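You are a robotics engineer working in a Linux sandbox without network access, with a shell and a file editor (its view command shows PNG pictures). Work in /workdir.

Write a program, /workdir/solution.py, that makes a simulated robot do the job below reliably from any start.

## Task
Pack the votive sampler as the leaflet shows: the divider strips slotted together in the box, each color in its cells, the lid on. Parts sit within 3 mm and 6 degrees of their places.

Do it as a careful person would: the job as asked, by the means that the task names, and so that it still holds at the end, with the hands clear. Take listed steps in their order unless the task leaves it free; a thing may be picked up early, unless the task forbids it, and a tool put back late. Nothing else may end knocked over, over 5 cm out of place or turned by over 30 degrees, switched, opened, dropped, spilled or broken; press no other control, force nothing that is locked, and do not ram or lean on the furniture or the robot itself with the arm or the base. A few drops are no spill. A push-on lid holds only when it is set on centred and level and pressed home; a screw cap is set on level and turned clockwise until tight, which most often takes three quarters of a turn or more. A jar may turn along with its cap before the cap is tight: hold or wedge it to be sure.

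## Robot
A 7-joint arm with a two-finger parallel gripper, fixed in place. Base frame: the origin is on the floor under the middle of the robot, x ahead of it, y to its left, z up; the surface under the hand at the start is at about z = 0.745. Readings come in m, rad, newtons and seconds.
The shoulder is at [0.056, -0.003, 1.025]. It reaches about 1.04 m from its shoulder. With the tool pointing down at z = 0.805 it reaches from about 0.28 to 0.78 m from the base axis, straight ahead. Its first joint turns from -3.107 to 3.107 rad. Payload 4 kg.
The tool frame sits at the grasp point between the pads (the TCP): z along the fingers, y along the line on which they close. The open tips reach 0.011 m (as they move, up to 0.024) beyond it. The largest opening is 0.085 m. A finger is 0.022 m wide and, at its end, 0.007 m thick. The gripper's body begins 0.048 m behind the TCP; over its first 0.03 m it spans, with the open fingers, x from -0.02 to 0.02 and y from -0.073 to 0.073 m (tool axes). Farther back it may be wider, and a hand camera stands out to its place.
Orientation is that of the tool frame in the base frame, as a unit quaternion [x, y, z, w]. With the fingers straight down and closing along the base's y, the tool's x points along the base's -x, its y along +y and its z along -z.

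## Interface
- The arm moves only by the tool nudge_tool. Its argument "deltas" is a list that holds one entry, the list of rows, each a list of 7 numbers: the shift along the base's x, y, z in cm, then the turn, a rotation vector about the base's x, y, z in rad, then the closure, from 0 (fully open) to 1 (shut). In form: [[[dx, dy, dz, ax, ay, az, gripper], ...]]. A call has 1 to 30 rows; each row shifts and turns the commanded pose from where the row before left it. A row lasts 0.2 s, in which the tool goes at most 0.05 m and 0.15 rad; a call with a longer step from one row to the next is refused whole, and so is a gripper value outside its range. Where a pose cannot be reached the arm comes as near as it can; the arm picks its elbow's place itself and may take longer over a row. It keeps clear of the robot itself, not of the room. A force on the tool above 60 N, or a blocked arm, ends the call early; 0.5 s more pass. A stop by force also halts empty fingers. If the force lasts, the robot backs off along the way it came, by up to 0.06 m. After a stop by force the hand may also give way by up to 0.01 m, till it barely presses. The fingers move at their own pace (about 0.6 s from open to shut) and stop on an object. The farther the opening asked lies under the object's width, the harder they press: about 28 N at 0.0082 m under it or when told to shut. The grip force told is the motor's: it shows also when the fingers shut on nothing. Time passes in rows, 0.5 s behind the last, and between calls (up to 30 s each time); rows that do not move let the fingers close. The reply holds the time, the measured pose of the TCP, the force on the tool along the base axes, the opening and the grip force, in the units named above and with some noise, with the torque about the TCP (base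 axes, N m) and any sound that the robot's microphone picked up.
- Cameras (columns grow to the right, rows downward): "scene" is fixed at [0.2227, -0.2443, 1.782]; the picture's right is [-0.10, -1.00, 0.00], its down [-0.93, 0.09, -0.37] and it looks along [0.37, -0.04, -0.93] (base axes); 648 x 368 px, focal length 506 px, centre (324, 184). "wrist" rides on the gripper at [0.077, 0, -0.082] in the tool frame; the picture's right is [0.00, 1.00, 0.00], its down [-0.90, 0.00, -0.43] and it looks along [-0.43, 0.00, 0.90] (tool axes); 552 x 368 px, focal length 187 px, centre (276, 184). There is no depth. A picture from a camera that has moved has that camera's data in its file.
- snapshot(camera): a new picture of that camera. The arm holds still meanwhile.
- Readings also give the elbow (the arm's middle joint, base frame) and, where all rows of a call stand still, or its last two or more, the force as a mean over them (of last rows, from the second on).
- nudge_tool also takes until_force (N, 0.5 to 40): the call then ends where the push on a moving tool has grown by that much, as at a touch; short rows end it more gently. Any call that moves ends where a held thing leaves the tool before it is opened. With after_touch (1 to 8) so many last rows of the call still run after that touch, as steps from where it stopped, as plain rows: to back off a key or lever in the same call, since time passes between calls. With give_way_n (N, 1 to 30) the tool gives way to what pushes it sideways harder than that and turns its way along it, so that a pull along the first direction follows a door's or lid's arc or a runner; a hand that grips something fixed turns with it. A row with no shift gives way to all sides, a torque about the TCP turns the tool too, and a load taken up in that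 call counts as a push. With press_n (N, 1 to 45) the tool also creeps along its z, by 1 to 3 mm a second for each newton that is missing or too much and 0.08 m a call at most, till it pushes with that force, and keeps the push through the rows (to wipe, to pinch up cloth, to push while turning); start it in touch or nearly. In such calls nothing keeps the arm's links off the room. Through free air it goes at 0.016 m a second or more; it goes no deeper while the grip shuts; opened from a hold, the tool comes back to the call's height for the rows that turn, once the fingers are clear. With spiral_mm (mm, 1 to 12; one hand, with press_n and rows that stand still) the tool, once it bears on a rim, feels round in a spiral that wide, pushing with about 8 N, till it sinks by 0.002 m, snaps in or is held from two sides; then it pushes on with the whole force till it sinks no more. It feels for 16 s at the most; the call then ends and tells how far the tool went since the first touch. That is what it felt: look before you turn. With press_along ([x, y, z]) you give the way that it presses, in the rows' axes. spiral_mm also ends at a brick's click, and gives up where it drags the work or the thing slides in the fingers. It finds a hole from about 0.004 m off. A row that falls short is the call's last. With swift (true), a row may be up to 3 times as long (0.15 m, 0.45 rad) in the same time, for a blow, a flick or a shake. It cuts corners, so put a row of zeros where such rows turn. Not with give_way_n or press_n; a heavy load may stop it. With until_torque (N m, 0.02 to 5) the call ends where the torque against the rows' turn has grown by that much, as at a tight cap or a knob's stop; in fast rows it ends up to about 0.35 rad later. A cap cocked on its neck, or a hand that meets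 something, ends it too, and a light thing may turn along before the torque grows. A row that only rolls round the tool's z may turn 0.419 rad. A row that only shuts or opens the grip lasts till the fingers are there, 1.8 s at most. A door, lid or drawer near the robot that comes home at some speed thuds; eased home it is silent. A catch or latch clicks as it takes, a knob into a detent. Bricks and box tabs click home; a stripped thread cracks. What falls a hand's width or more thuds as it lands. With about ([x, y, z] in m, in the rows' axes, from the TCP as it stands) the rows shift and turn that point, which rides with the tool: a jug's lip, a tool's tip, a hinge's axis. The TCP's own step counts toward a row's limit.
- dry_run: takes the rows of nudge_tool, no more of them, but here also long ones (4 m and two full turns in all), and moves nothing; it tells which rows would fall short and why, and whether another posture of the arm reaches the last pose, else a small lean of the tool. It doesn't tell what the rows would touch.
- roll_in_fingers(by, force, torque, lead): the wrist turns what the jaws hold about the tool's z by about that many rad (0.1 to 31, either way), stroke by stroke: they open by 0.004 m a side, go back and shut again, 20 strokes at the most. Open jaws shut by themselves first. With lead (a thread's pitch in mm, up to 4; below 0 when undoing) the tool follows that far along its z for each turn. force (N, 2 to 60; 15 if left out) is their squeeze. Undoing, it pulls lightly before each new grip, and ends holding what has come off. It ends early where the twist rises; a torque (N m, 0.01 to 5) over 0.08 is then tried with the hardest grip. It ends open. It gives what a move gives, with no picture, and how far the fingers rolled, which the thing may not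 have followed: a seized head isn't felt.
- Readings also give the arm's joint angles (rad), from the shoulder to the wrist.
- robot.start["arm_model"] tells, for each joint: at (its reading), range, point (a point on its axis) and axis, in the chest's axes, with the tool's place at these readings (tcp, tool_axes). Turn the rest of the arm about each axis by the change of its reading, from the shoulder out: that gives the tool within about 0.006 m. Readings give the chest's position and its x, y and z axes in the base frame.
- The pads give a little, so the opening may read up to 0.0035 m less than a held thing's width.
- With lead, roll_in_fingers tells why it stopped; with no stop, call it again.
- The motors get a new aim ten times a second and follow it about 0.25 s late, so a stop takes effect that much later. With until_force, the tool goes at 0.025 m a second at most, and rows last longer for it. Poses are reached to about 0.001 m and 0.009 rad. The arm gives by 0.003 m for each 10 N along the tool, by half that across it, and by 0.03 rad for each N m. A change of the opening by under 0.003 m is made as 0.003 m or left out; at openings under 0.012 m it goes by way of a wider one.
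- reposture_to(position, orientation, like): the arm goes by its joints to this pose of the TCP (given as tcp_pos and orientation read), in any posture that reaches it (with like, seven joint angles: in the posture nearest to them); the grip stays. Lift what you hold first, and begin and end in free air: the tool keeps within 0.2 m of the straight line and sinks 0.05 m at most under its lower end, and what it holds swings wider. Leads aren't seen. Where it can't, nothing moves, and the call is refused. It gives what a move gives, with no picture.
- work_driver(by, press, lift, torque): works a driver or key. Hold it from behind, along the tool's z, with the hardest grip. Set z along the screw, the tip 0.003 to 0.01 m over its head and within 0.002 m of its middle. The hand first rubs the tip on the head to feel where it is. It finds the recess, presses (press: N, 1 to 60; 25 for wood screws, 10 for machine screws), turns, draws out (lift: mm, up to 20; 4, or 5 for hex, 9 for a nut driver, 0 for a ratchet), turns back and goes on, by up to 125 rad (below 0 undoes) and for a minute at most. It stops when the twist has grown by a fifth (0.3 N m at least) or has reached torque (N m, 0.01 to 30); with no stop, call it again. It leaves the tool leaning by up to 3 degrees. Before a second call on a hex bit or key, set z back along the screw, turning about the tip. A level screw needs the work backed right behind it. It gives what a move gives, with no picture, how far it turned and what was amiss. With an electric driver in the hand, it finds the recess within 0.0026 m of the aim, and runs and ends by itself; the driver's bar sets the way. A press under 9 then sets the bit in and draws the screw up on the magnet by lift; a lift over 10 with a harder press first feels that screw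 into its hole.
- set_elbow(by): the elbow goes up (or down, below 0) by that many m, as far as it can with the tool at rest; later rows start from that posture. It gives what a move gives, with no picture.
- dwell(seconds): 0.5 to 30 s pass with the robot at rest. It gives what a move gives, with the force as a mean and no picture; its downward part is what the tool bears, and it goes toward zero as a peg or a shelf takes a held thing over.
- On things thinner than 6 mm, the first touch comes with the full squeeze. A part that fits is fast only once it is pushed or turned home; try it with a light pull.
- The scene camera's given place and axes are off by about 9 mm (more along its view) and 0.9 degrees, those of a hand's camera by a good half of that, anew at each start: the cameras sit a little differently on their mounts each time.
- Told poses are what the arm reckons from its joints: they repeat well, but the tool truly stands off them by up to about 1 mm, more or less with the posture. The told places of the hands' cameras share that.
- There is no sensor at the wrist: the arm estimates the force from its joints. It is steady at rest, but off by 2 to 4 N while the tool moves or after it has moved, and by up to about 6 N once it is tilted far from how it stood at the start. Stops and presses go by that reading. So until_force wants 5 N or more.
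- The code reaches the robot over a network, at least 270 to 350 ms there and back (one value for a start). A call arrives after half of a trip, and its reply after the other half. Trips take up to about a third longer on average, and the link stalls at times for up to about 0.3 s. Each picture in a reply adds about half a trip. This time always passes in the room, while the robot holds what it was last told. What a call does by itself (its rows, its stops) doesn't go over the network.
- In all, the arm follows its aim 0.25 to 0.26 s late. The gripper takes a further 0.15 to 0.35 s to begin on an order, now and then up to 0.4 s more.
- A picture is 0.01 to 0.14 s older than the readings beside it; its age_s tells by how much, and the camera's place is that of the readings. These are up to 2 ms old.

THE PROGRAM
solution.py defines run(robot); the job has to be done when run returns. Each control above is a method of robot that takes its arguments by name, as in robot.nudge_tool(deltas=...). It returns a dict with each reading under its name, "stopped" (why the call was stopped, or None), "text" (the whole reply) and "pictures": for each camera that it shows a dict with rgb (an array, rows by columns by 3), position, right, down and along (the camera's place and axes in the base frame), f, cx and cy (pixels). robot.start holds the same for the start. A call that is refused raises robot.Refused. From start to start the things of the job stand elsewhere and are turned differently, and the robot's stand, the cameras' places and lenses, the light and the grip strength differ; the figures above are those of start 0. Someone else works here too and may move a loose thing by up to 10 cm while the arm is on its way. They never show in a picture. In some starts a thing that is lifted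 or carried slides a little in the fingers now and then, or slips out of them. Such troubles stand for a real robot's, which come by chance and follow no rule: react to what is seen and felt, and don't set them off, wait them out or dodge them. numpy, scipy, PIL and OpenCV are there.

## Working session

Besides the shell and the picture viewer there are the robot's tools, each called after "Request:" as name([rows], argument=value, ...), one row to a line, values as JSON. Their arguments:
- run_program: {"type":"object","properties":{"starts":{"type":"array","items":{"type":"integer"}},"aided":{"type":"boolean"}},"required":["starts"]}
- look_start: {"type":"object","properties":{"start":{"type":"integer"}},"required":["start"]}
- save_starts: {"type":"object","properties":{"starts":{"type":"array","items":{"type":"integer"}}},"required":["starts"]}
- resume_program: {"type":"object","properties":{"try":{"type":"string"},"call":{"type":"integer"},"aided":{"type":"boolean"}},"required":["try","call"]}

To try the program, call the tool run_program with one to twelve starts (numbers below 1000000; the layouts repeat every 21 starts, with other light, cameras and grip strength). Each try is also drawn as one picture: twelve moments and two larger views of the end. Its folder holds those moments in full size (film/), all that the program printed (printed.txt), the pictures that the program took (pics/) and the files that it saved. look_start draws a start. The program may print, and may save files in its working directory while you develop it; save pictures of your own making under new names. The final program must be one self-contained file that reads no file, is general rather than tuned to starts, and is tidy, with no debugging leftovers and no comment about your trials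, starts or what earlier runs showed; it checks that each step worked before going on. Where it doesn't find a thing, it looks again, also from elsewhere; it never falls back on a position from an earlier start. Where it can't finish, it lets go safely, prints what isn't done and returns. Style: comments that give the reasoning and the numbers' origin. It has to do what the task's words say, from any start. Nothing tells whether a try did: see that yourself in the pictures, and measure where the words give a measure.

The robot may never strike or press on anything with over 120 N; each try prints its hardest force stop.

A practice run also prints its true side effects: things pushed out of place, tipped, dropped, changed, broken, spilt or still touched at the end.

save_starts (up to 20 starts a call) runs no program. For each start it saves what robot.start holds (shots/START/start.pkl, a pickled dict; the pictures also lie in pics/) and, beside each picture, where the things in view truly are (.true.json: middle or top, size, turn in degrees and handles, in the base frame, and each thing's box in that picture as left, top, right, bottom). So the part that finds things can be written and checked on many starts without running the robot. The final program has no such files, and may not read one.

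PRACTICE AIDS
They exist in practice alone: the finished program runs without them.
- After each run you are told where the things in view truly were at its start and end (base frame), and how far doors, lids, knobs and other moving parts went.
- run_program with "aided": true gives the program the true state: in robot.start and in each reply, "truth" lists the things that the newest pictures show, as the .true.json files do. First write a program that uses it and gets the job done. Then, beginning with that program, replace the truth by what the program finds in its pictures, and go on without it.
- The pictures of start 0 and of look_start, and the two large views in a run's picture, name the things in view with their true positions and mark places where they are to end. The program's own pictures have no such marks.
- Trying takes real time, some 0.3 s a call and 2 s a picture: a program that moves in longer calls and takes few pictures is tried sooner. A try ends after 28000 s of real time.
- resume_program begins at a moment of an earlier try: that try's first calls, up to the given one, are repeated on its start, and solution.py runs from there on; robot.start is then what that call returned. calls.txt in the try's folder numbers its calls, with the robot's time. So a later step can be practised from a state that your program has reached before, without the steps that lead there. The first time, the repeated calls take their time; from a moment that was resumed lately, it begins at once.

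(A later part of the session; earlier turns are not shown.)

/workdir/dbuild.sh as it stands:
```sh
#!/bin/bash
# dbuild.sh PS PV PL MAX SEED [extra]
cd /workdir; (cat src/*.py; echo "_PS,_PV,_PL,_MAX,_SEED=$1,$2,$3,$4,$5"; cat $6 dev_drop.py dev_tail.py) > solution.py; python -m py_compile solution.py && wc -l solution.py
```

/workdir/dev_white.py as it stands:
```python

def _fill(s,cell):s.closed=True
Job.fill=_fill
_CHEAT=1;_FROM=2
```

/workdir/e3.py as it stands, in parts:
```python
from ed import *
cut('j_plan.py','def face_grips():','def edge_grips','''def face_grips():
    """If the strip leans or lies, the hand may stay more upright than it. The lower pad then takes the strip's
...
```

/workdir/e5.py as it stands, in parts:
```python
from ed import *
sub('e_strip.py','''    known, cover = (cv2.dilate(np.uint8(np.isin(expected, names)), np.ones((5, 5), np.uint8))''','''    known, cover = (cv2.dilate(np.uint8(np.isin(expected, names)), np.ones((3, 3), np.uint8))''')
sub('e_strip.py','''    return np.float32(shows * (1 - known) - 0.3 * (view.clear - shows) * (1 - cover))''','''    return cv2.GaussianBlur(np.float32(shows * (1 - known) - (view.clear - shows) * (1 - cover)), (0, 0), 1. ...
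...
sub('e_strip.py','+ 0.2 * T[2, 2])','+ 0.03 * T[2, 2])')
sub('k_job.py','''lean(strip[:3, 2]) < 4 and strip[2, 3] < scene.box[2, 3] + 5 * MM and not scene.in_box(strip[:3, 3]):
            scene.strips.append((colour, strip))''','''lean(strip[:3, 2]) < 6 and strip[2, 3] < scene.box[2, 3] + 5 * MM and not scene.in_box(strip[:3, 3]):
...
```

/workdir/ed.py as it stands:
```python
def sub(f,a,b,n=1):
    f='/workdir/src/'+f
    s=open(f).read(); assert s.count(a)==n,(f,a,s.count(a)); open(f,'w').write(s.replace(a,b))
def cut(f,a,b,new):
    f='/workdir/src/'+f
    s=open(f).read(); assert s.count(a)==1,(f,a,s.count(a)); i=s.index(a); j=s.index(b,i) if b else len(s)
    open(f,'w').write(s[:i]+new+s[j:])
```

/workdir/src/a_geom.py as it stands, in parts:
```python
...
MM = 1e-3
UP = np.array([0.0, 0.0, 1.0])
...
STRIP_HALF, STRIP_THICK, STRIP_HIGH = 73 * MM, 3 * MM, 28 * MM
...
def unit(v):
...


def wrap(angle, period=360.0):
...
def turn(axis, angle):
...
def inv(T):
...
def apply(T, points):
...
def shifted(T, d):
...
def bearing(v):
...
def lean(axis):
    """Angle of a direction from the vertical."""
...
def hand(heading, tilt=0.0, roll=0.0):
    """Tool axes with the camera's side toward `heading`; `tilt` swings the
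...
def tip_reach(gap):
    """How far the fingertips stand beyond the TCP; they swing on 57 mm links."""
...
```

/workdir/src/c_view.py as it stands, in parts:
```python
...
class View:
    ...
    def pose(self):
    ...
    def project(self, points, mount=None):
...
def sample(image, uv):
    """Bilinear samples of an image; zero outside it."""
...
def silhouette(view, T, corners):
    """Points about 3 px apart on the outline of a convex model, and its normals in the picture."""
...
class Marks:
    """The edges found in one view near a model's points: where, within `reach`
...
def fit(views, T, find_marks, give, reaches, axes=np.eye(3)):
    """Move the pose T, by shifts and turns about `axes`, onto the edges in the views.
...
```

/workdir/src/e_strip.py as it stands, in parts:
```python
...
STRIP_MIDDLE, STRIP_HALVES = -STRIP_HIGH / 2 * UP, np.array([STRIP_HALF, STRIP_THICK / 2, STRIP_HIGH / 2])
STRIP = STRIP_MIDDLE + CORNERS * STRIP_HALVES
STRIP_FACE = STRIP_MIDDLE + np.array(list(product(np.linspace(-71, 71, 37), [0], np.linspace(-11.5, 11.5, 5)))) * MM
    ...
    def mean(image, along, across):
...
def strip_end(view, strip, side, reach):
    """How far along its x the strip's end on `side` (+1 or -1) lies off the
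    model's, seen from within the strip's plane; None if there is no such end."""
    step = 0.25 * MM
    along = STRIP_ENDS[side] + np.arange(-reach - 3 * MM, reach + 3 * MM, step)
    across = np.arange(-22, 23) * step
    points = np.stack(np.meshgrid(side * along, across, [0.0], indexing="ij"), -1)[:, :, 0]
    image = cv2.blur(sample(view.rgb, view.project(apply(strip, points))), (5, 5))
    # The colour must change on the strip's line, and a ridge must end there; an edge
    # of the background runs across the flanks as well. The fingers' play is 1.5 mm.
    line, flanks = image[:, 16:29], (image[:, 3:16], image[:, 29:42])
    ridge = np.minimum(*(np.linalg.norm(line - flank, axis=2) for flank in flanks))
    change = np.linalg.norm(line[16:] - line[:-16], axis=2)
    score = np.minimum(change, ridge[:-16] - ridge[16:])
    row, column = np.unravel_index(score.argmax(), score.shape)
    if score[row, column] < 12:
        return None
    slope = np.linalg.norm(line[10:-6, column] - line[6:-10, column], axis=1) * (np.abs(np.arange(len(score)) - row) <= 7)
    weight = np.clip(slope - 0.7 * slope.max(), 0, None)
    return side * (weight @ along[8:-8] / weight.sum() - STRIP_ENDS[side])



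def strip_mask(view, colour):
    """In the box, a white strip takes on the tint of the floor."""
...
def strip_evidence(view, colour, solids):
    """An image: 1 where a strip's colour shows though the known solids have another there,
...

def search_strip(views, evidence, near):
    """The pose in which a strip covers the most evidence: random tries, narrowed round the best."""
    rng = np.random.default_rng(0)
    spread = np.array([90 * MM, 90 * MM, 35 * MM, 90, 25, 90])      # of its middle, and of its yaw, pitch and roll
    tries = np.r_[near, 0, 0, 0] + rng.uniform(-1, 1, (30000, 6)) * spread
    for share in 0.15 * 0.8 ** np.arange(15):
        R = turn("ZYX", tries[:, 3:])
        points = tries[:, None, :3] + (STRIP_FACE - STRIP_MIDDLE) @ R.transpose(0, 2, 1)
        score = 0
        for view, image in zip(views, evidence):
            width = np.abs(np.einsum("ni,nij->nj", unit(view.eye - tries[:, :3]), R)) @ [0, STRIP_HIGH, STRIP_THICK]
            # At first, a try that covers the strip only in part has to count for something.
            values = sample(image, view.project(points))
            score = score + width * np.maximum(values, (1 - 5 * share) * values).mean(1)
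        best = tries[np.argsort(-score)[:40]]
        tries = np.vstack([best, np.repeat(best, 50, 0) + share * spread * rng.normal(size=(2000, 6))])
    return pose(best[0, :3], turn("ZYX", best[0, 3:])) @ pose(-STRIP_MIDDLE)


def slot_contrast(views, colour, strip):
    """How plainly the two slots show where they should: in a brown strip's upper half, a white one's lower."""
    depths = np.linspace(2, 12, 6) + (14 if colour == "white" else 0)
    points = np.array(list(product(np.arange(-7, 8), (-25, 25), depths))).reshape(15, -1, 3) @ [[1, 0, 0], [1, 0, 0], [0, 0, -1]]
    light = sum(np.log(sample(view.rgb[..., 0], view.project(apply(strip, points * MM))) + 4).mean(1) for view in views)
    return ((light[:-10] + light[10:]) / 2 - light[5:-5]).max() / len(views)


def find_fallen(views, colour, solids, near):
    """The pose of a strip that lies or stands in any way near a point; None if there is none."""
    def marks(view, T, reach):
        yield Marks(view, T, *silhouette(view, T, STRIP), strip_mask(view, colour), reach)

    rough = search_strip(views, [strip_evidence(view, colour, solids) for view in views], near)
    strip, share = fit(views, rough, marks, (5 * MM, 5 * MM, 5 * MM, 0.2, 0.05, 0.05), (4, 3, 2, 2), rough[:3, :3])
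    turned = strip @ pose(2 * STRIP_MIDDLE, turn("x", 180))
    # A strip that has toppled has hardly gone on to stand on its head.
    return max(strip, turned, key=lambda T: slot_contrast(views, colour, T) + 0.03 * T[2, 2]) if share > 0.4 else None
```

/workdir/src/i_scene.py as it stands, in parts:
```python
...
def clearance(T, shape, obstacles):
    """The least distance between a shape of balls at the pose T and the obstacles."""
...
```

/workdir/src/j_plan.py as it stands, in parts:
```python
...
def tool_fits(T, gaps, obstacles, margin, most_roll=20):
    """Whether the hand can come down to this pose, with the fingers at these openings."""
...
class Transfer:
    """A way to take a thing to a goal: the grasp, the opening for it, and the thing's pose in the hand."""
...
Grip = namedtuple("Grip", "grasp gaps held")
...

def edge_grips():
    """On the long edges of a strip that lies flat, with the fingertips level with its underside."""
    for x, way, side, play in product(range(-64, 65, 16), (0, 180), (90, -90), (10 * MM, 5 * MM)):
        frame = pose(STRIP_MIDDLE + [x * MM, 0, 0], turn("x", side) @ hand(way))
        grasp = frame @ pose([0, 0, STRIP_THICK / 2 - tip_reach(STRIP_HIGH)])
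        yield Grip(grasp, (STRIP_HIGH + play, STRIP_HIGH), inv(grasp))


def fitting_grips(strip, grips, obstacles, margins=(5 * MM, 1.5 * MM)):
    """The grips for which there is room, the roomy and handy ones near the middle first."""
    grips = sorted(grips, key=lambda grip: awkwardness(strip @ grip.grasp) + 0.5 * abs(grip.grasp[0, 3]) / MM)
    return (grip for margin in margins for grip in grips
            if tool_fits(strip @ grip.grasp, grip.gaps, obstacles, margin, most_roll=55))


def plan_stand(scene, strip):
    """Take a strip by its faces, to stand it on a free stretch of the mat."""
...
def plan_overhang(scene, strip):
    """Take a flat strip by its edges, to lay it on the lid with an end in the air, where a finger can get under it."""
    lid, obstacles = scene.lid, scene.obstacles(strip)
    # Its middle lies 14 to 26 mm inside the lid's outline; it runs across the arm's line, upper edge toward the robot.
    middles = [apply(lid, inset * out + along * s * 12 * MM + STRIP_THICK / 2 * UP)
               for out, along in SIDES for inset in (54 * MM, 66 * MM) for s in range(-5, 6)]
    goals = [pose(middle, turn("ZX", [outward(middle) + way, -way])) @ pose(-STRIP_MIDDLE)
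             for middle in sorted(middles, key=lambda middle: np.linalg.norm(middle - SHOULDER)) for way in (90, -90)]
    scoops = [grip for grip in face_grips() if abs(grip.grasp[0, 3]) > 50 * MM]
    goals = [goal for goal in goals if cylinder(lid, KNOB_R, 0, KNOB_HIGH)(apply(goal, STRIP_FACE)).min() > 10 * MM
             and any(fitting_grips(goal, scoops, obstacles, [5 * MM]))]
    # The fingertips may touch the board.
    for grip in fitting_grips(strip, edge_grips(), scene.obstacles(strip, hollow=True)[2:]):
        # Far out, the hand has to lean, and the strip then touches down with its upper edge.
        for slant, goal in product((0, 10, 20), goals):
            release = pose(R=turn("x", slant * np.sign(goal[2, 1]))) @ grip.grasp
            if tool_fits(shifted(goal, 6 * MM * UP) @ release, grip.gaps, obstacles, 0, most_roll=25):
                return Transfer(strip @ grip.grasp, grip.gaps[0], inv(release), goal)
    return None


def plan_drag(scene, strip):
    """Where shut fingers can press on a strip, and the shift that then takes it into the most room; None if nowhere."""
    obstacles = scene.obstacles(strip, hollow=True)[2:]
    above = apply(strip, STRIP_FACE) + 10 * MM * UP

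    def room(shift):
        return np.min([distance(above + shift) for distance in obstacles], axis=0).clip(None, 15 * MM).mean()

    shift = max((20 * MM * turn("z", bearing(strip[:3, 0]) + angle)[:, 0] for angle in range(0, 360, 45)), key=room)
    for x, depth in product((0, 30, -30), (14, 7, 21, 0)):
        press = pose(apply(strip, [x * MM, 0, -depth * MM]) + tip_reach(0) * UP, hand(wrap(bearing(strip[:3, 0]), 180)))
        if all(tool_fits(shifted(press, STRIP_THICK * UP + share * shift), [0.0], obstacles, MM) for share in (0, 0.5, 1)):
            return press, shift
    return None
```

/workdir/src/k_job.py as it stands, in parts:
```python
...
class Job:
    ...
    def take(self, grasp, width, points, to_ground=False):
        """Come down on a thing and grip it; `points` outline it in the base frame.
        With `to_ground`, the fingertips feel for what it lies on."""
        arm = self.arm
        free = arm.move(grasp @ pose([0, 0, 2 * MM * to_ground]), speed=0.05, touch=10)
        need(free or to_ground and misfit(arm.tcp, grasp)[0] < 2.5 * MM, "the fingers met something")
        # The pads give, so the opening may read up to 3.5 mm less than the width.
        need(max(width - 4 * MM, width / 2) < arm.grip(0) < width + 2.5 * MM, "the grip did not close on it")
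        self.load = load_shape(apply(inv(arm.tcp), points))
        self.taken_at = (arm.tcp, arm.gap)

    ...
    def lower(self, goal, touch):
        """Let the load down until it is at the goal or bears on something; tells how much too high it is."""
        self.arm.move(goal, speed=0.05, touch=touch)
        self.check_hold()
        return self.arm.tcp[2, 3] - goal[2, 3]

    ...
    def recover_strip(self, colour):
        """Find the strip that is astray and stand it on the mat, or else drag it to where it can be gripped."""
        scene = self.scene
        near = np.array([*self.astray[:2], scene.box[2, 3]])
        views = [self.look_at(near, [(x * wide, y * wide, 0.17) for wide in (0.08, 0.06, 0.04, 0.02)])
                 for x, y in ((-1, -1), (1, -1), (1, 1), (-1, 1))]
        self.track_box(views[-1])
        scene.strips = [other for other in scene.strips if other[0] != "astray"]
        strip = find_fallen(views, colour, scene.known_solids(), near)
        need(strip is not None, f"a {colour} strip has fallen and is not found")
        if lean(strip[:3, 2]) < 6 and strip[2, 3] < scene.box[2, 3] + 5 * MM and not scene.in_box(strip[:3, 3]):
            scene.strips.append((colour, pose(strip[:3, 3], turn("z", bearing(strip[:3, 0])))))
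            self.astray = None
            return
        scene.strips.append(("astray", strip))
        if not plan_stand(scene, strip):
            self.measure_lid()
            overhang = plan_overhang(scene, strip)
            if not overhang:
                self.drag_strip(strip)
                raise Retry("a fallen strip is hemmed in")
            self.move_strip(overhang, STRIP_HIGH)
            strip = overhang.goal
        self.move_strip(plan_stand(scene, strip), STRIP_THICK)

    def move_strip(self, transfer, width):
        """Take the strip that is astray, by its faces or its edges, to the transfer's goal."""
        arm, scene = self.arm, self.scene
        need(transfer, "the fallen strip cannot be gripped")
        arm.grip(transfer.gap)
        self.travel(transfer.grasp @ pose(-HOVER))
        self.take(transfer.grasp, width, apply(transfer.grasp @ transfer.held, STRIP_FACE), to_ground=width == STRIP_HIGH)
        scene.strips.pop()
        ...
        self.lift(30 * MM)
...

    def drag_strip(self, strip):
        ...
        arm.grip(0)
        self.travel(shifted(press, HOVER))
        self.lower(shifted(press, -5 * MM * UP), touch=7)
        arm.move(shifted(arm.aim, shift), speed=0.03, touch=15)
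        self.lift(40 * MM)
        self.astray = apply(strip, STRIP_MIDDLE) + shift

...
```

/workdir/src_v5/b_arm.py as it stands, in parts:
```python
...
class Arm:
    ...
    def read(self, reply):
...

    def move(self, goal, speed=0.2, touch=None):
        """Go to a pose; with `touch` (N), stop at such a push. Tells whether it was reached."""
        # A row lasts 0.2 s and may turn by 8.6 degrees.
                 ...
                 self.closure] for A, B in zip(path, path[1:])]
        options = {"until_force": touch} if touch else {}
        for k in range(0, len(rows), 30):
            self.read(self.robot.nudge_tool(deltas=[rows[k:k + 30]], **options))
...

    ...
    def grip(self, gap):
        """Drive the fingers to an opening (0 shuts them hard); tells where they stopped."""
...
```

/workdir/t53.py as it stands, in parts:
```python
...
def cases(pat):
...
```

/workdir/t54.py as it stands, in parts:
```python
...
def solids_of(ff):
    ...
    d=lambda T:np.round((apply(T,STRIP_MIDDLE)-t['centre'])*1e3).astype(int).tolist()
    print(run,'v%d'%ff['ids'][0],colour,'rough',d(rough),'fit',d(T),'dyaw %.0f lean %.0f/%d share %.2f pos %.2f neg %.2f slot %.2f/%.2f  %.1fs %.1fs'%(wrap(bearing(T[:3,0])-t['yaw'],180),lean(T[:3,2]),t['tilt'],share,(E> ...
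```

View /workdir/pics/b.png

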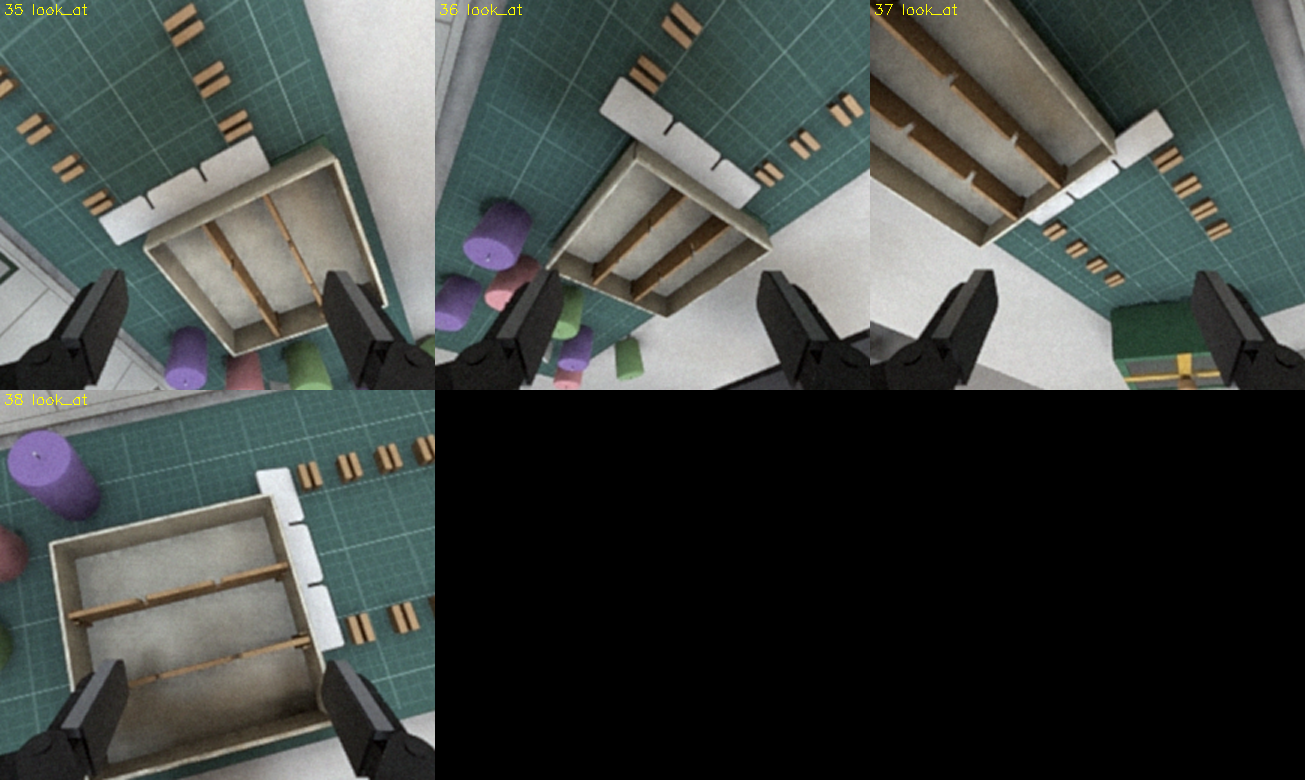

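View /workdir/pics/a.png

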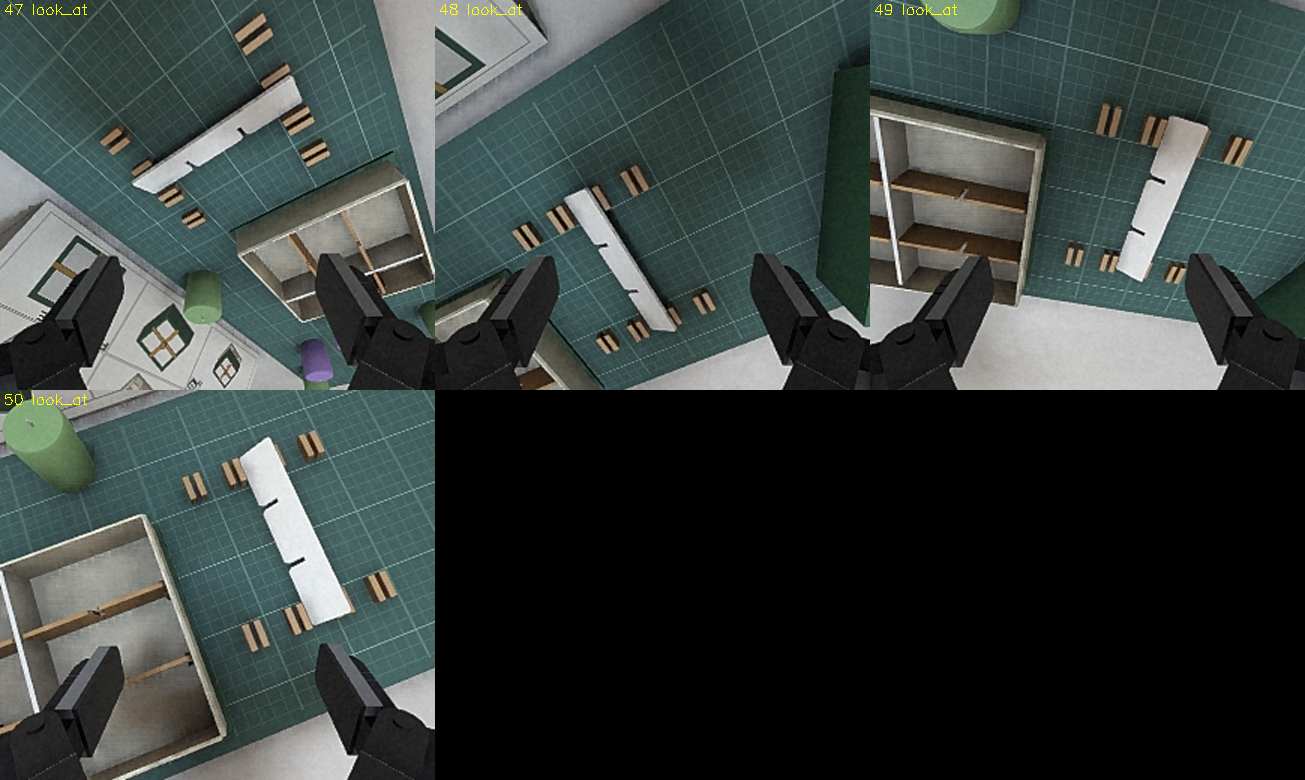

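```bash
cd /workdir && cat t53.py; python t54.py 028 white; python t54.py 02[4-7] white
```

```text
from devlib import *
def cases(pat):
    for run in sorted(glob.glob('runs/'+pat+'_*')):
        try:cam,V=loadrun(run+'/log.pkl')
        except Exception:continue
        for v in V:
            if 'ff' in v.info:
                ff=v.info['ff'];yield run[5:],ff,[V[i] for i in ff['ids']]
if __name__=='__main__':
  ims=[];seen=0
  for run,ff,views in cases(sys.argv[1]):
    if ff['colour']=='white' and str(ff['ids'][0]) in sys.argv[2].split(','):
        for v in views:
            c=v.project(ff['near']);l=np.log(v.rgb+4);br=cv2.GaussianBlur(l[...,2]-l[...,0],(0,0),.7)
            im=cv2.applyColorMap(np.uint8(np.clip((br+.2)/.3*255,0,255)),cv2.COLORMAP_TURBO)[:,:,::-1]
            ims.append(cv2.resize(cv2.getRectSubPix(np.ascontiguousarray(im),(200,200),tuple(c)),None,fx=2,fy=2))
  save('pics/a.png',ims,4)
028_start1002 v31 white rough [-1, 0, -2] fit [-1, 0, 0] dyaw 0 lean 59/59 share 0.91 pos 1.00 neg 0.00 slot 1.09/0.00  2.4s 2.3s
028_start1007 v21 white rough [2, -1, 1] fit [-1, -1, 0] dyaw -0 lean 1/1 share 0.31 pos 0.21 neg 0.00 slot 0.10/0.00  2.4s 2.3s
028_start1007 v25 white rough [-1, -1, 2] fit [-1, -1, 0] dyaw 0 lean 0/0 share 0.93 pos 1.00 neg 0.00 slot 0.18/-0.00  2.5s 2.3s
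028_start1007 v34 white rough [1, -3, -1] fit [0, -5, -3] dyaw -0 lean 65/0 share 0.61 pos 0.75 neg 0.16 slot 0.01/0.08  2.5s 2.4s
028_start1007 v38 white rough [0, -1, 2] fit [-1, -1, 0] dyaw 0 lean 1/0 share 0.93 pos 1.00 neg 0.00 slot 0.19/-0.00  2.4s 2.5s
028_start1007 v50 white rough [0, -1, 3] fit [-1, -1, 0] dyaw 0 lean 9/9 share 0.27 pos 0.20 neg 0.00 slot 0.06/0.00  2.6s 2.5s
028_start1007 v54 white rough [0, -1, 2] fit [-1, -1, 0] dyaw 0 lean 1/0 share 0.94 pos 1.00 neg 0.00 slot 0.15/0.00  2.6s 2.3s
028_start1007 v63 white rough [0, -4, -3] fit [0, -5, -6] dyaw 0 lean 52/0 share 0.65 pos 0.75 neg 0.23 slot 0.00/0.07  2.5s 2.3s
028_start1013 v22 white rough [-1, 0, 3] fit [-3, 0, 1] dyaw 0 lean 5/6 share 0.18 pos 0.17 neg 0.00 slot -0.01/-0.00  2.5s 2.2s
028_start1013 v26 white rough [0, 1, 0] fit [0, 0, 0] dyaw 0 lean 1/0 share 0.96 pos 1.00 neg 0.00 slot 0.11/-0.00  2.5s 2.1s
028_start1013 v35 white rough [2, -3, -6] fit [1, 0, 0] dyaw -0 lean 79/80 share 0.57 pos 0.70 neg 0.01 slot 0.72/0.03  2.5s 2.3s
027_start1004 v53 white rough [0, -1, -1] fit [-1, -1, 0] dyaw -0 lean 1/1 share 0.28 pos 0.20 neg 0.00 slot 0.05/0.00  2.5s 2.4s
```

```bash
cd /workdir && sed -i 's/for run,ff,views in cases(sys.argv\[1\]):\n    if str/XX/' t55.py && python - <<'E'
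import re
s=open('/workdir/t53.py').read()
s=s.replace("glob.glob('runs/'+pat+'_*')","glob.glob('runs/'+pat+('' if '_' in pat else '_*'))")
open('/workdir/t53.py','w').write(s)
E
python t55.py 028_start1007 34,63
```

```text
[11.6, 7.35, 13.79, 15.56]
[15.81, 11.52, 11.91, 14.17]
[3.55, 3.84, 15.82, 15.3]
[10.4, 11.19, 13.0, 12.67]
```

View /workdir/pics/a.png

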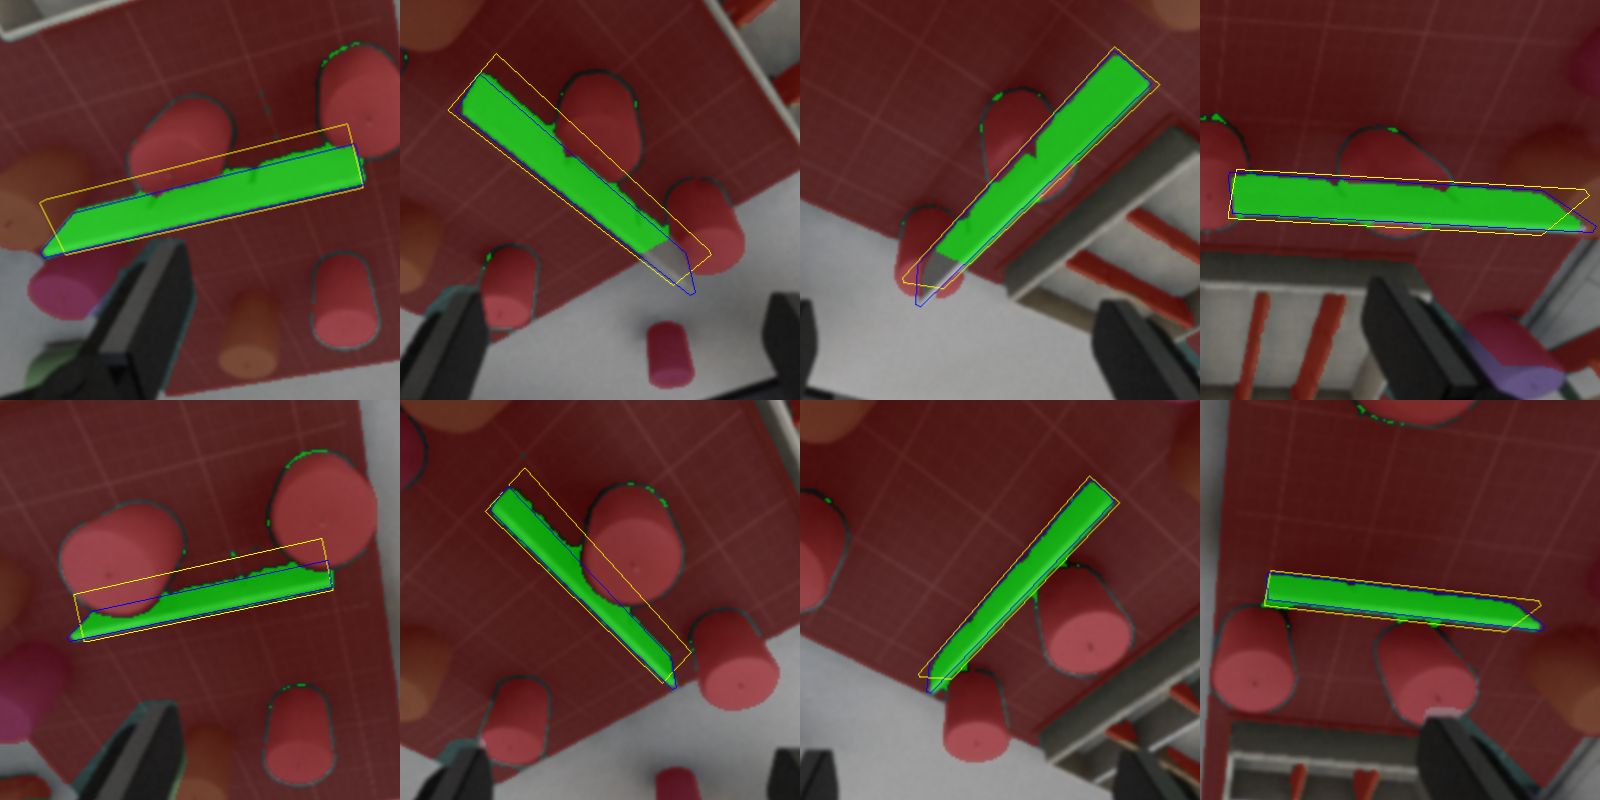

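```bash
cd /workdir && python - <<'E'
from ed import *
cut('e_strip.py','def search_strip','def slot_contrast','''def search_strip(views, evidence, near):
    """The pose in which a strip covers the most evidence: random tries, narrowed round the best."""
    rng = np.random.default_rng(0)
    spread = np.array([90 * MM, 90 * MM, 35 * MM, 90, 25, 90])      # of its middle, and of its yaw, pitch and roll
    tries = np.r_[near, 0, 0, 0] + rng.uniform(-1, 1, (30000, 6)) * spread
    for share in 0.15 * 0.8 ** np.arange(15):
        R = turn("ZYX", tries[:, 3:])
        points = tries[:, None, :3] + (STRIP_FACE - STRIP_MIDDLE) @ R.transpose(0, 2, 1)
        score = 0
        for view, image in zip(views, evidence):
            width = np.abs(np.einsum("ni,nij->nj", unit(view.eye - tries[:, :3]), R)) @ [0, STRIP_HIGH, STRIP_THICK]
            # At first, a try that covers the strip only in part has to count for something.
            values = sample(image, view.project(points))
            score = score + width * np.maximum(values, (1 - 5 * share) * values).mean(1)
        ranked = tries[np.argsort(-score)]
        # Flat tries are the quickest to score, and would crowd out the upright ones: each roll keeps its best.
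        best = np.vstack([ranked[(ranked[:, 5] + 22.5) // 45 % 4 == k][:15] for k in range(4)])
        tries = np.vstack([best, np.repeat(best, 50, 0) + share * spread * rng.normal(size=(50 * len(best), 6))])
    return pose(ranked[0, :3], turn("ZYX", ranked[0, 3:])) @ pose(-STRIP_MIDDLE)


''')
E
sed -i 's/slot %.2f\/%.2f  %.1fs %.1fs/slot %.2f\/%.2f  %.1fs %.1fs/' t54.py
(python t54.py 028 > /tmp/o1.txt; python t54.py 02[67] >> /tmp/o1.txt) & python t54.py 02[45] > /tmp/o2.txt; wait; cat /tmp/o2.txt /tmp/o1.txt | cut -c1-140
```

```text
028_start1002 v31 white rough [-1, -1, -1] fit [-1, 0, 0] dyaw 0 lean 59/59 share 0.91 pos 1.00 neg 0.00 slot 1.09/0.00  2.5s 2.7s
028_start1007 v21 white rough [2, 0, 2] fit [-1, -1, 0] dyaw -0 lean 1/1 share 0.31 pos 0.21 neg 0.00 slot 0.10/0.00  2.4s 2.7s
028_start1007 v25 white rough [-1, -1, 2] fit [-1, -1, 0] dyaw 0 lean 0/0 share 0.93 pos 1.00 neg 0.00 slot 0.18/-0.01  2.4s 2.7s
028_start1007 v34 white rough [1, -1, 1] fit [0, -1, 0] dyaw 0 lean 0/0 share 0.87 pos 0.92 neg 0.00 slot 0.23/0.01  2.1s 2.2s
028_start1007 v38 white rough [0, -1, 2] fit [-1, -1, 0] dyaw 0 lean 1/0 share 0.93 pos 1.00 neg 0.00 slot 0.19/-0.00  2.0s 2.3s
028_start1007 v50 white rough [0, 0, 3] fit [-1, -1, 0] dyaw 0 lean 9/9 share 0.27 pos 0.20 neg 0.00 slot 0.06/0.00  2.2s 2.6s
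028_start1007 v54 white rough [0, -1, 2] fit [-1, -1, 0] dyaw 0 lean 1/0 share 0.94 pos 1.00 neg 0.00 slot 0.15/0.00  2.4s 3.1s
028_start1007 v63 white rough [-1, 0, 4] fit [-1, -1, 0] dyaw 0 lean 0/0 share 0.84 pos 0.95 neg 0.04 slot 0.18/0.01  2.5s 2.9s
028_start1013 v22 white rough [-1, 0, 3] fit [-3, 0, 1] dyaw 0 lean 5/6 share 0.18 pos 0.17 neg 0.00 slot -0.01/-0.00  2.5s 2.6s
028_start1013 v26 white rough [0, 0, 0] fit [0, 0, 0] dyaw 0 lean 1/0 share 0.97 pos 1.00 neg 0.00 slot 0.11/-0.00  2.5s 2.8s
028_start1013 v35 white rough [2, -3, -6] fit [1, 0, 0] dyaw -0 lean 79/80 share 0.57 pos 0.70 neg 0.01 slot 0.71/0.03  2.5s 2.6s
026_start1001 v15 brown rough [1, -1, -2] fit [0, 0, 0] dyaw 0 lean 98/96 share 0.93 pos 0.95 neg 0.01 slot 0.34/0.00  2.5s 2.8s
026_start1001 v31 brown rough [1, -1, -1] fit [1, -1, 0] dyaw 0 lean 90/90 share 0.81 pos 0.96 neg 0.01 slot 0.00/0.69  2.5s 2.9s
026_start1001 v45 brown rough [1, 0, -2] fit [0, 0, 1] dyaw 0 lean 91/90 share 0.90 pos 0.77 neg 0.00 slot 0.00/0.81  2.5s 2.9s
026_start1001 v61 brown rough [0, 0, -1] fit [0, 0, 0] dyaw -0 lean 97/98 share 0.80 pos 0.87 neg 0.09 slot 0.57/0.00  2.5s 3.0s
026_start1001 v163 brown rough [0, 0, -1] fit [1, 1, 0] dyaw 0 lean 89/90 share 0.89 pos 0.92 neg 0.06 slot 0.01/0.55  2.5s 2.8s
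026_start1001 v283 brown rough [0, -1, -1] fit [1, 0, 1] dyaw 0 lean 90/90 share 0.90 pos 0.94 neg 0.05 slot 0.74/0.00  2.5s 2.8s
026_start1004 v19 brown rough [-1, 0, -1] fit [-1, 0, -1] dyaw -0 lean 1/0 share 0.89 pos 0.86 neg 0.03 slot 0.03/-0.00  2.6s 2.8s
026_start1004 v31 brown rough [-1, 0, -2] fit [-2, 0, 0] dyaw -0 lean 92/90 share 0.85 pos 0.78 neg 0.01 slot 0.00/0.64  2.5s 2.7s
026_start1004 v47 brown rough [0, 0, -2] fit [-1, 0, 0] dyaw 0 lean 90/90 share 0.97 pos 0.92 neg 0.00 slot -0.01/0.70  2.6s 2.9s
026_start1004 v61 brown rough [-1, -1, -2] fit [-1, 0, 0] dyaw 0 lean 90/90 share 0.95 pos 0.88 neg 0.00 slot -0.02/0.71  2.5s 2.8s
026_start1004 v75 brown rough [0, 0, -2] fit [-1, 0, 1] dyaw -0 lean 89/90 share 0.91 pos 0.77 neg 0.01 slot 0.57/-0.01  2.5s 2.6s
027_start1001 v15 brown rough [1, 0, -2] fit [0, 0, 0] dyaw 0 lean 100/97 share 0.94 pos 0.95 neg 0.01 slot 0.32/0.01  2.6s 2.7s
027_start1001 v21 brown rough [1, 0, -1] fit [1, 0, -3] dyaw -0 lean 3/0 share 0.85 pos 0.84 neg 0.02 slot 0.09/0.02  2.5s 2.6s
027_start1001 v33 brown rough [0, 0, -1] fit [0, 0, 0] dyaw 0 lean 101/102 share 0.94 pos 0.98 neg 0.00 slot 0.88/0.00  2.5s 2.7s
027_start1001 v49 brown rough [0, 0, -1] fit [0, 0, 0] dyaw 0 lean 151/151 share 0.75 pos 0.71 neg 0.22 slot 0.24/0.01  2.5s 2.6s
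027_start1004 v19 brown rough [-1, 0, -2] fit [-1, 0, 1] dyaw 0 lean 98/96 share 0.88 pos 0.92 neg 0.00 slot 0.64/0.01  2.5s 2.7s
027_start1004 v25 brown rough [-1, -1, 0] fit [-1, -1, 0] dyaw -0 lean 1/1 share 0.94 pos 0.91 neg 0.01 slot 0.24/0.00  2.4s 2.6s
027_start1004 v37 brown rough [-1, 0, 1] fit [0, 0, -2] dyaw -0 lean 14/14 share 0.94 pos 0.87 neg 0.01 slot 0.01/0.01  2.5s 2.7s
027_start1004 v41 brown rough [-1, 0, 0] fit [-1, 0, 0] dyaw -1 lean 0/0 share 0.92 pos 0.89 neg 0.01 slot 0.23/-0.01  2.5s 2.8s
027_start1004 v53 white rough [0, -1, -1] fit [-1, -1, 0] dyaw -0 lean 1/1 share 0.28 pos 0.20 neg 0.00 slot 0.05/0.00  2.7s 2.8s
```

```bash
cd /workdir && python - <<'E'
from ed import *
cut('e_strip.py','    rough = search_strip(views, [strip_evidence',None,'''    evidence = [strip_evidence(view, colour, solids) for view in views]
    rough = search_strip(views, evidence, near)
    strip, _ = fit(views, rough, marks, (5 * MM, 5 * MM, 5 * MM, 0.2, 0.05, 0.05), (4, 3, 2, 2), rough[:3, :3])
    # Over the pale box, only a fifth of a white strip stands out.
    if np.mean([sample(image, view.project(apply(strip, STRIP_FACE))) for view, image in zip(views, evidence)]) < 0.1:
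        return None
    turned = strip @ pose(2 * STRIP_MIDDLE, turn("x", 180))
    # A strip that has toppled has hardly gone on to stand on its head.
    return max(strip, turned, key=lambda T: slot_contrast(views, colour, T) + 0.03 * T[2, 2])
''')
E
cat > t56.py <<'E'
from t53 import *
exec(open('t54.py').read().split('last=None')[0])
last=None
for run,ff,views in cases(sys.argv[1]):
    colour=ff['colour'];sol=solids_of(ff)
    if last is not None and np.linalg.norm(last-ff['near'])<.02:continue
    last=ff['near'];out=[]
    for k in range(2):
        ev=[strip_evidence(v,colour,sol) for v in views];rough=search_strip(views,ev,ff['near'])
        def marks(view,T,reach):yield Marks(view,T,*silhouette(view,T,STRIP),strip_mask(view,colour),reach)
        T,share=fit(views,rough,marks,(5*MM,5*MM,5*MM,.2,.05,.05),(4,3,2,2),rough[:3,:3])
        out.append('%.2f (%.2f) at %s'%(np.mean([sample(e,v.project(apply(T,STRIP_FACE))) for e,v in zip(ev,views)]),share,np.round(apply(inv(ff['box'])@T,STRIP_MIDDLE)*1e3).astype(int).tolist()))
        sol=sol+[(colour,T@pose(STRIP_MIDDLE),STRIP_HALVES+.001)]
    print(run,ff['ids'][0],colour,out,flush=True)
E
python t56.py 028 > /tmp/o1.txt & python t56.py 02[67] > /tmp/o2.txt; wait; cat /tmp/o1.txt /tmp/o2.txt
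```

```text
028_start1002 31 white ['0.99 (0.91) at [38, -173, -25]', '0.00 (0.44) at [38, -172, -31]']
028_start1002 47 white ['0.99 (0.88) at [37, -172, -25]', '-0.00 (0.89) at [37, -172, -25]']
028_start1007 21 white ['0.25 (0.31) at [22, 1, 14]', '-0.00 (0.28) at [-63, 4, -5]']
028_start1007 25 white ['0.98 (0.93) at [0, 210, -19]', '-0.01 (0.24) at [-103, 142, 10]']
028_start1007 34 white ['0.88 (0.87) at [12, 160, 30]', '0.00 (0.00) at [-119, 39, 6]']
028_start1007 38 white ['0.98 (0.93) at [-1, 207, -19]', '-0.02 (0.24) at [-103, 142, 8]']
028_start1007 50 white ['0.21 (0.27) at [16, -26, 6]', '-0.01 (0.15) at [-38, 26, 0]']
028_start1007 54 white ['0.98 (0.94) at [-2, 212, -19]', '-0.01 (0.24) at [-104, 140, 16]']
028_start1007 63 white ['0.90 (0.84) at [6, 187, -19]', '-0.01 (0.24) at [-103, 133, 14]']
028_start1013 22 white ['0.13 (0.18) at [-4, 25, 1]', '-0.00 (0.21) at [-46, -1, 30]']
028_start1013 26 white ['0.99 (0.97) at [31, 241, -19]', '0.00 (0.00) at [-107, 100, 35]']
028_start1013 35 white ['0.68 (0.57) at [37, -91, -30]', '0.03 (0.16) at [-11, -51, -29]']
028_start1013 51 white ['0.70 (0.58) at [37, -91, -29]', '-0.00 (0.26) at [-32, -54, -48]']
026_start1001 15 brown ['0.86 (0.93) at [18, -16, -11]', '-0.03 (0.72) at [18, -17, -13]']
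026_start1001 31 brown ['0.93 (0.81) at [-39, -317, 29]', '-0.16 (0.26) at [-26, -364, -39]']
026_start1001 45 brown ['0.73 (0.90) at [97, -190, -3]', '-0.03 (0.58) at [94, -188, -13]']
026_start1001 61 brown ['0.72 (0.80) at [80, 168, 5]', '-0.00 (0.00) at [75, -1, -14]']
026_start1001 67 brown ['0.81 (0.91) at [81, 167, 5]', '-0.25 (0.00) at [233, 31, 20]']
026_start1004 19 brown ['0.74 (0.89) at [38, -69, 13]', '-0.15 (0.03) at [78, 8, -20]']
026_start1004 31 brown ['0.73 (0.85) at [23, -65, 2]', '-0.01 (0.24) at [22, -65, -10]']
026_start1004 47 brown ['0.84 (0.97) at [-19, -333, 29]', '-0.22 (0.24) at [31, -366, -49]']
027_start1001 15 brown ['0.87 (0.94) at [19, -15, -11]', '-0.02 (0.70) at [19, -16, -13]']
027_start1001 21 brown ['0.65 (0.85) at [88, 295, -22]', '0.14 (0.30) at [282, 476, 2]']
027_start1001 33 brown ['0.93 (0.94) at [66, 134, 16]', '-0.03 (0.55) at [65, 138, 10]']
027_start1004 19 brown ['0.82 (0.88) at [46, -101, -26]', '-0.20 (0.34) at [37, -102, -36]']
027_start1004 25 brown ['0.72 (0.94) at [-34, 186, -20]', '0.00 (0.00) at [52, -2, 43]']
027_start1004 37 brown ['0.72 (0.94) at [-24, 15, -1]', '-0.12 (0.00) at [37, -172, 25]']
027_start1004 41 brown ['0.71 (0.92) at [-31, 182, -20]', '0.00 (0.00) at [55, 5, 33]']
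027_start1004 53 white ['0.23 (0.28) at [28, -22, 13]', '-0.02 (0.17) at [-33, 20, 9]']
```

```bash
cd /workdir && python - <<'E'
from ed import *
sub('e_strip.py','zip(views, evidence)]) < 0.1:','zip(views, evidence)]) < 0.08:')
sub('e_strip.py','''STRIP_ENDS[side])



def''','''STRIP_ENDS[side])


def''')
cut('j_plan.py','def edge_grips','def fitting_grips','''def edge_grips():
    """On the long edges of a strip that lies flat, with the fingertips level with its underside."""
    for x, way, side, play in product(range(-64, 65, 16), (0, 180), (90, -90), (10 * MM, 5 * MM)):
        frame = pose(STRIP_MIDDLE + [x * MM, 0, 0], turn("x", side) @ hand(way))
        grasp = frame @ pose([0, 0, STRIP_THICK / 2 - tip_reach(STRIP_HIGH)])
        yield Grip(grasp, (STRIP_HIGH + play, STRIP_HIGH), inv(grasp))


def laid_flat(strip):
    """A leaning strip's pose if it lay flat at the height of its lower edge, which the fingertips have to reach."""
    roll = wrap(bearing(strip[2, 1:3]), 180)
    flat = strip @ pose(STRIP_MIDDLE, turn("x", roll)) @ pose(-STRIP_MIDDLE)
    return shifted(flat, -STRIP_HIGH / 2 * abs(np.sin(np.radians(roll))) * UP)


''')
sub('j_plan.py','''    for grip in fitting_grips(strip, edge_grips(), scene.obstacles(strip, hollow=True)[2:]):''','''    for grip in fitting_grips(laid_flat(strip), edge_grips(), scene.obstacles(strip, hollow=True)[2:]):''')
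sub('j_plan.py','''return Transfer(strip @ grip.grasp, grip.gaps[0], inv(release), goal)''','''return Transfer(laid_flat(strip) @ grip.grasp, grip.gaps[0], inv(release), goal)''')
cut('j_plan.py','def plan_drag',None,'''def plan_drag(scene, strip):
    """Where shut fingers can press on a strip, and the shortest shift that gives room to grip it; None if there is none."""
    obstacles = scene.obstacles(strip, hollow=True)[2:]
    face, heading = np.pad(STRIP_FACE, ((0, 0), (0, 1))), wrap(bearing(strip[:3, 0]), 180)
    presses = [pose(apply(strip, STRIP_MIDDLE + [x * MM, 0, 0]) + (tip_reach(0) + STRIP_THICK) * UP, hand(heading))
               for x in (0, 30, -30)]
    for length, angle in product((15, 30, 45, 60), range(0, 360, 45)):
        way = np.linspace(0, length * MM, 7)[:, None] * turn("z", heading + angle)[:, 0]
        if (all(clearance(shifted(strip, shift + 2 * MM * UP), face, obstacles) > 0 for shift in way)
                and any(fitting_grips(shifted(laid_flat(strip), way[-1]), edge_grips(), obstacles, [3 * MM]))):
            for press in presses:
                if all(tool_fits(shifted(press, shift), [0.0], obstacles, MM) for shift in way):
                    return press, way[-1]
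    return None
''')
sub('k_job.py','''            self.move_strip(overhang, STRIP_HIGH)''','''            self.move_strip(overhang, np.ptp(apply(inv(overhang.grasp) @ strip, STRIP)[:, 1]))''')
sub('k_job.py','to_ground=width == STRIP_HIGH','to_ground=width > STRIP_THICK')
sub('k_job.py','''        self.lower(shifted(press, -5 * MM * UP), touch=7)
        arm.move(shifted(arm.aim, shift), speed=0.03, touch=15)
''','''        arm.move(shifted(press, -6 * MM * UP), speed=0.05, until_force=7)
        arm.move(shifted(arm.aim, shift), speed=0.02, press_n=10)
''')
sub('b_arm.py','''    def move(self, goal, speed=0.2, touch=None):
        """Go to a pose; with `touch` (N), stop at such a push. Tells whether it was reached."""''','''    def move(self, goal, speed=0.2, **options):
        """Go to a pose, with these options of nudge_tool; tells whether it was reached."""''')
sub('b_arm.py','''        options = {"until_force": touch} if touch else {}
''','')
sub('k_job.py','speed=0.05, touch=10)','speed=0.05, until_force=10)')
sub('k_job.py','speed=0.05, touch=touch)','speed=0.05, until_force=touch)')
E
grep -n "touch=" src/*.py; cat > t57.py <<'E'
from devlib import *
for r in (0,30,-30,59,-59,80,-80,100,120,-120):
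    T=pose([.6,0,.78],turn('ZYX',[20,5,r]));F=laid_flat(T)
    print(r,round(lean(F[:3,2]),1),round(lean(F[:3,1]),1),np.round((apply(F,STRIP)[:,2].min()-apply(T,STRIP)[:,2].min())*1e3,1))
E
./build.sh dev; python t57.py; head -30 devlib.py; grep -h -i "seed\|dbuild" runs/028_start1013/*.txt | head -3; grep -n "_PS,_PV" runs/028_start1013/*.py | head
```

```text
src/k_job.py:226:            high = self.lower(tool(shifted(seat, -4 * MM * UP)), touch=10) - 4 * MM
src/k_job.py:274:        self.lower(shifted(across, -12 * MM * UP) @ inv(held), touch=12)
src/k_job.py:315:        need(self.lower(shifted(tool, -12 * MM * UP), touch=7) < 24 * MM, "the strip met something on its way down")
src/k_job.py:415:        high = self.lower(tool, touch=7)
src/k_job.py:480:        need(self.lower(home, touch=10) < 25 * MM, "the lid does not go over the rim")
src/k_job.py:481:        self.lower(home, touch=20)
src/k_job.py:512:                self.lower(at_height(arm.aim, self.taken_at[0][2, 3] - 30 * MM), touch=7)
1936 solution.py
0 90.0 175.0 -1.5
30 90.0 5.0 -0.8
-30 90.0 175.0 -0.8
59 90.0 5.0 -0.2
-59 90.0 175.0 -0.2
80 90.0 5.0 -0.0
-80 90.0 175.0 -0.0
100 90.0 5.0 -0.0
120 90.0 5.0 -0.2
-120 90.0 175.0 -0.2
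import pickle,glob,sys,time
exec(''.join(open(f).read() for f in sorted(glob.glob('/workdir/src/*.py'))))
np.set_printoptions(precision=4,suppress=True,linewidth=200)
def load(path):
    L=pickle.load(open(path,'rb'));cam=Camera();V=[]
    for c in L:
        if 'rgb' not in c: continue
        if isinstance(c['rgb'],bytes): c['rgb']=cv2.imdecode(np.frombuffer(c['rgb'],np.uint8),1)
        v=View(c,c['tcp'],c['gap'],cam);v.tag=c['tag'];v.truth=c.get('truth');v.info=c;V.append(v)
    return cam,V
def calibrated(s):
    cam,V=load(f'runs/005_start{s}/log.pkl')
    balance(cam,V[:1]);b=spot_box(V[0]);B=[v for v in V if v.tag=='box']
    b=calibrate(B+V[:3],b)
    for v in V:v.cache.clear()
    return cam,V,b
def save(name,ims,cols):
    H=max(i.shape[0] for i in ims);W=max(i.shape[1] for i in ims)
    ims=[cv2.copyMakeBorder(np.clip(i,0,255).astype(np.uint8),0,H-i.shape[0],0,W-i.shape[1],0) for i in ims]
    while len(ims)%cols: ims.append(np.zeros_like(ims[0]))
    cv2.imwrite(name,np.vstack([np.hstack(ims[i:i+cols]) for i in range(0,len(ims),cols)])[:,:,::-1])
def draw(view,T,marks,zoom=3,crop=None,im=None):
    if im is None: im=cv2.resize(np.clip(view.rgb*1.3,0,255).astype(np.uint8),None,fx=zoom,fy=zoom,interpolation=cv2.INTER_CUBIC)
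    P=[]
    for m in marks:
        e=m.errors(T)
        for p,q,k in zip(m.found,view.project(apply(T,m.points)),e):
            cv2.circle(im,tuple(((p+.5)*zoom*16).astype(int)),16,(255,255,0) if abs(k)<1 else (255,0,0),-1,shift=4);P.append(q)
            cv2.circle(im,tuple(((q+.5)*zoom*16).astype(int)),8,(0,0,255),-1,shift=4)
    if crop:
1843:_PS,_PV,_PL,_MAX,_SEED=1,0,0,2,2
```

```bash
cd /workdir && sed -i 's/_CHEAT=1;//' dev_white.py && ./dbuild.sh 1 0 0 2 2 dev_white.py
```

```text
1977 solution.py
```

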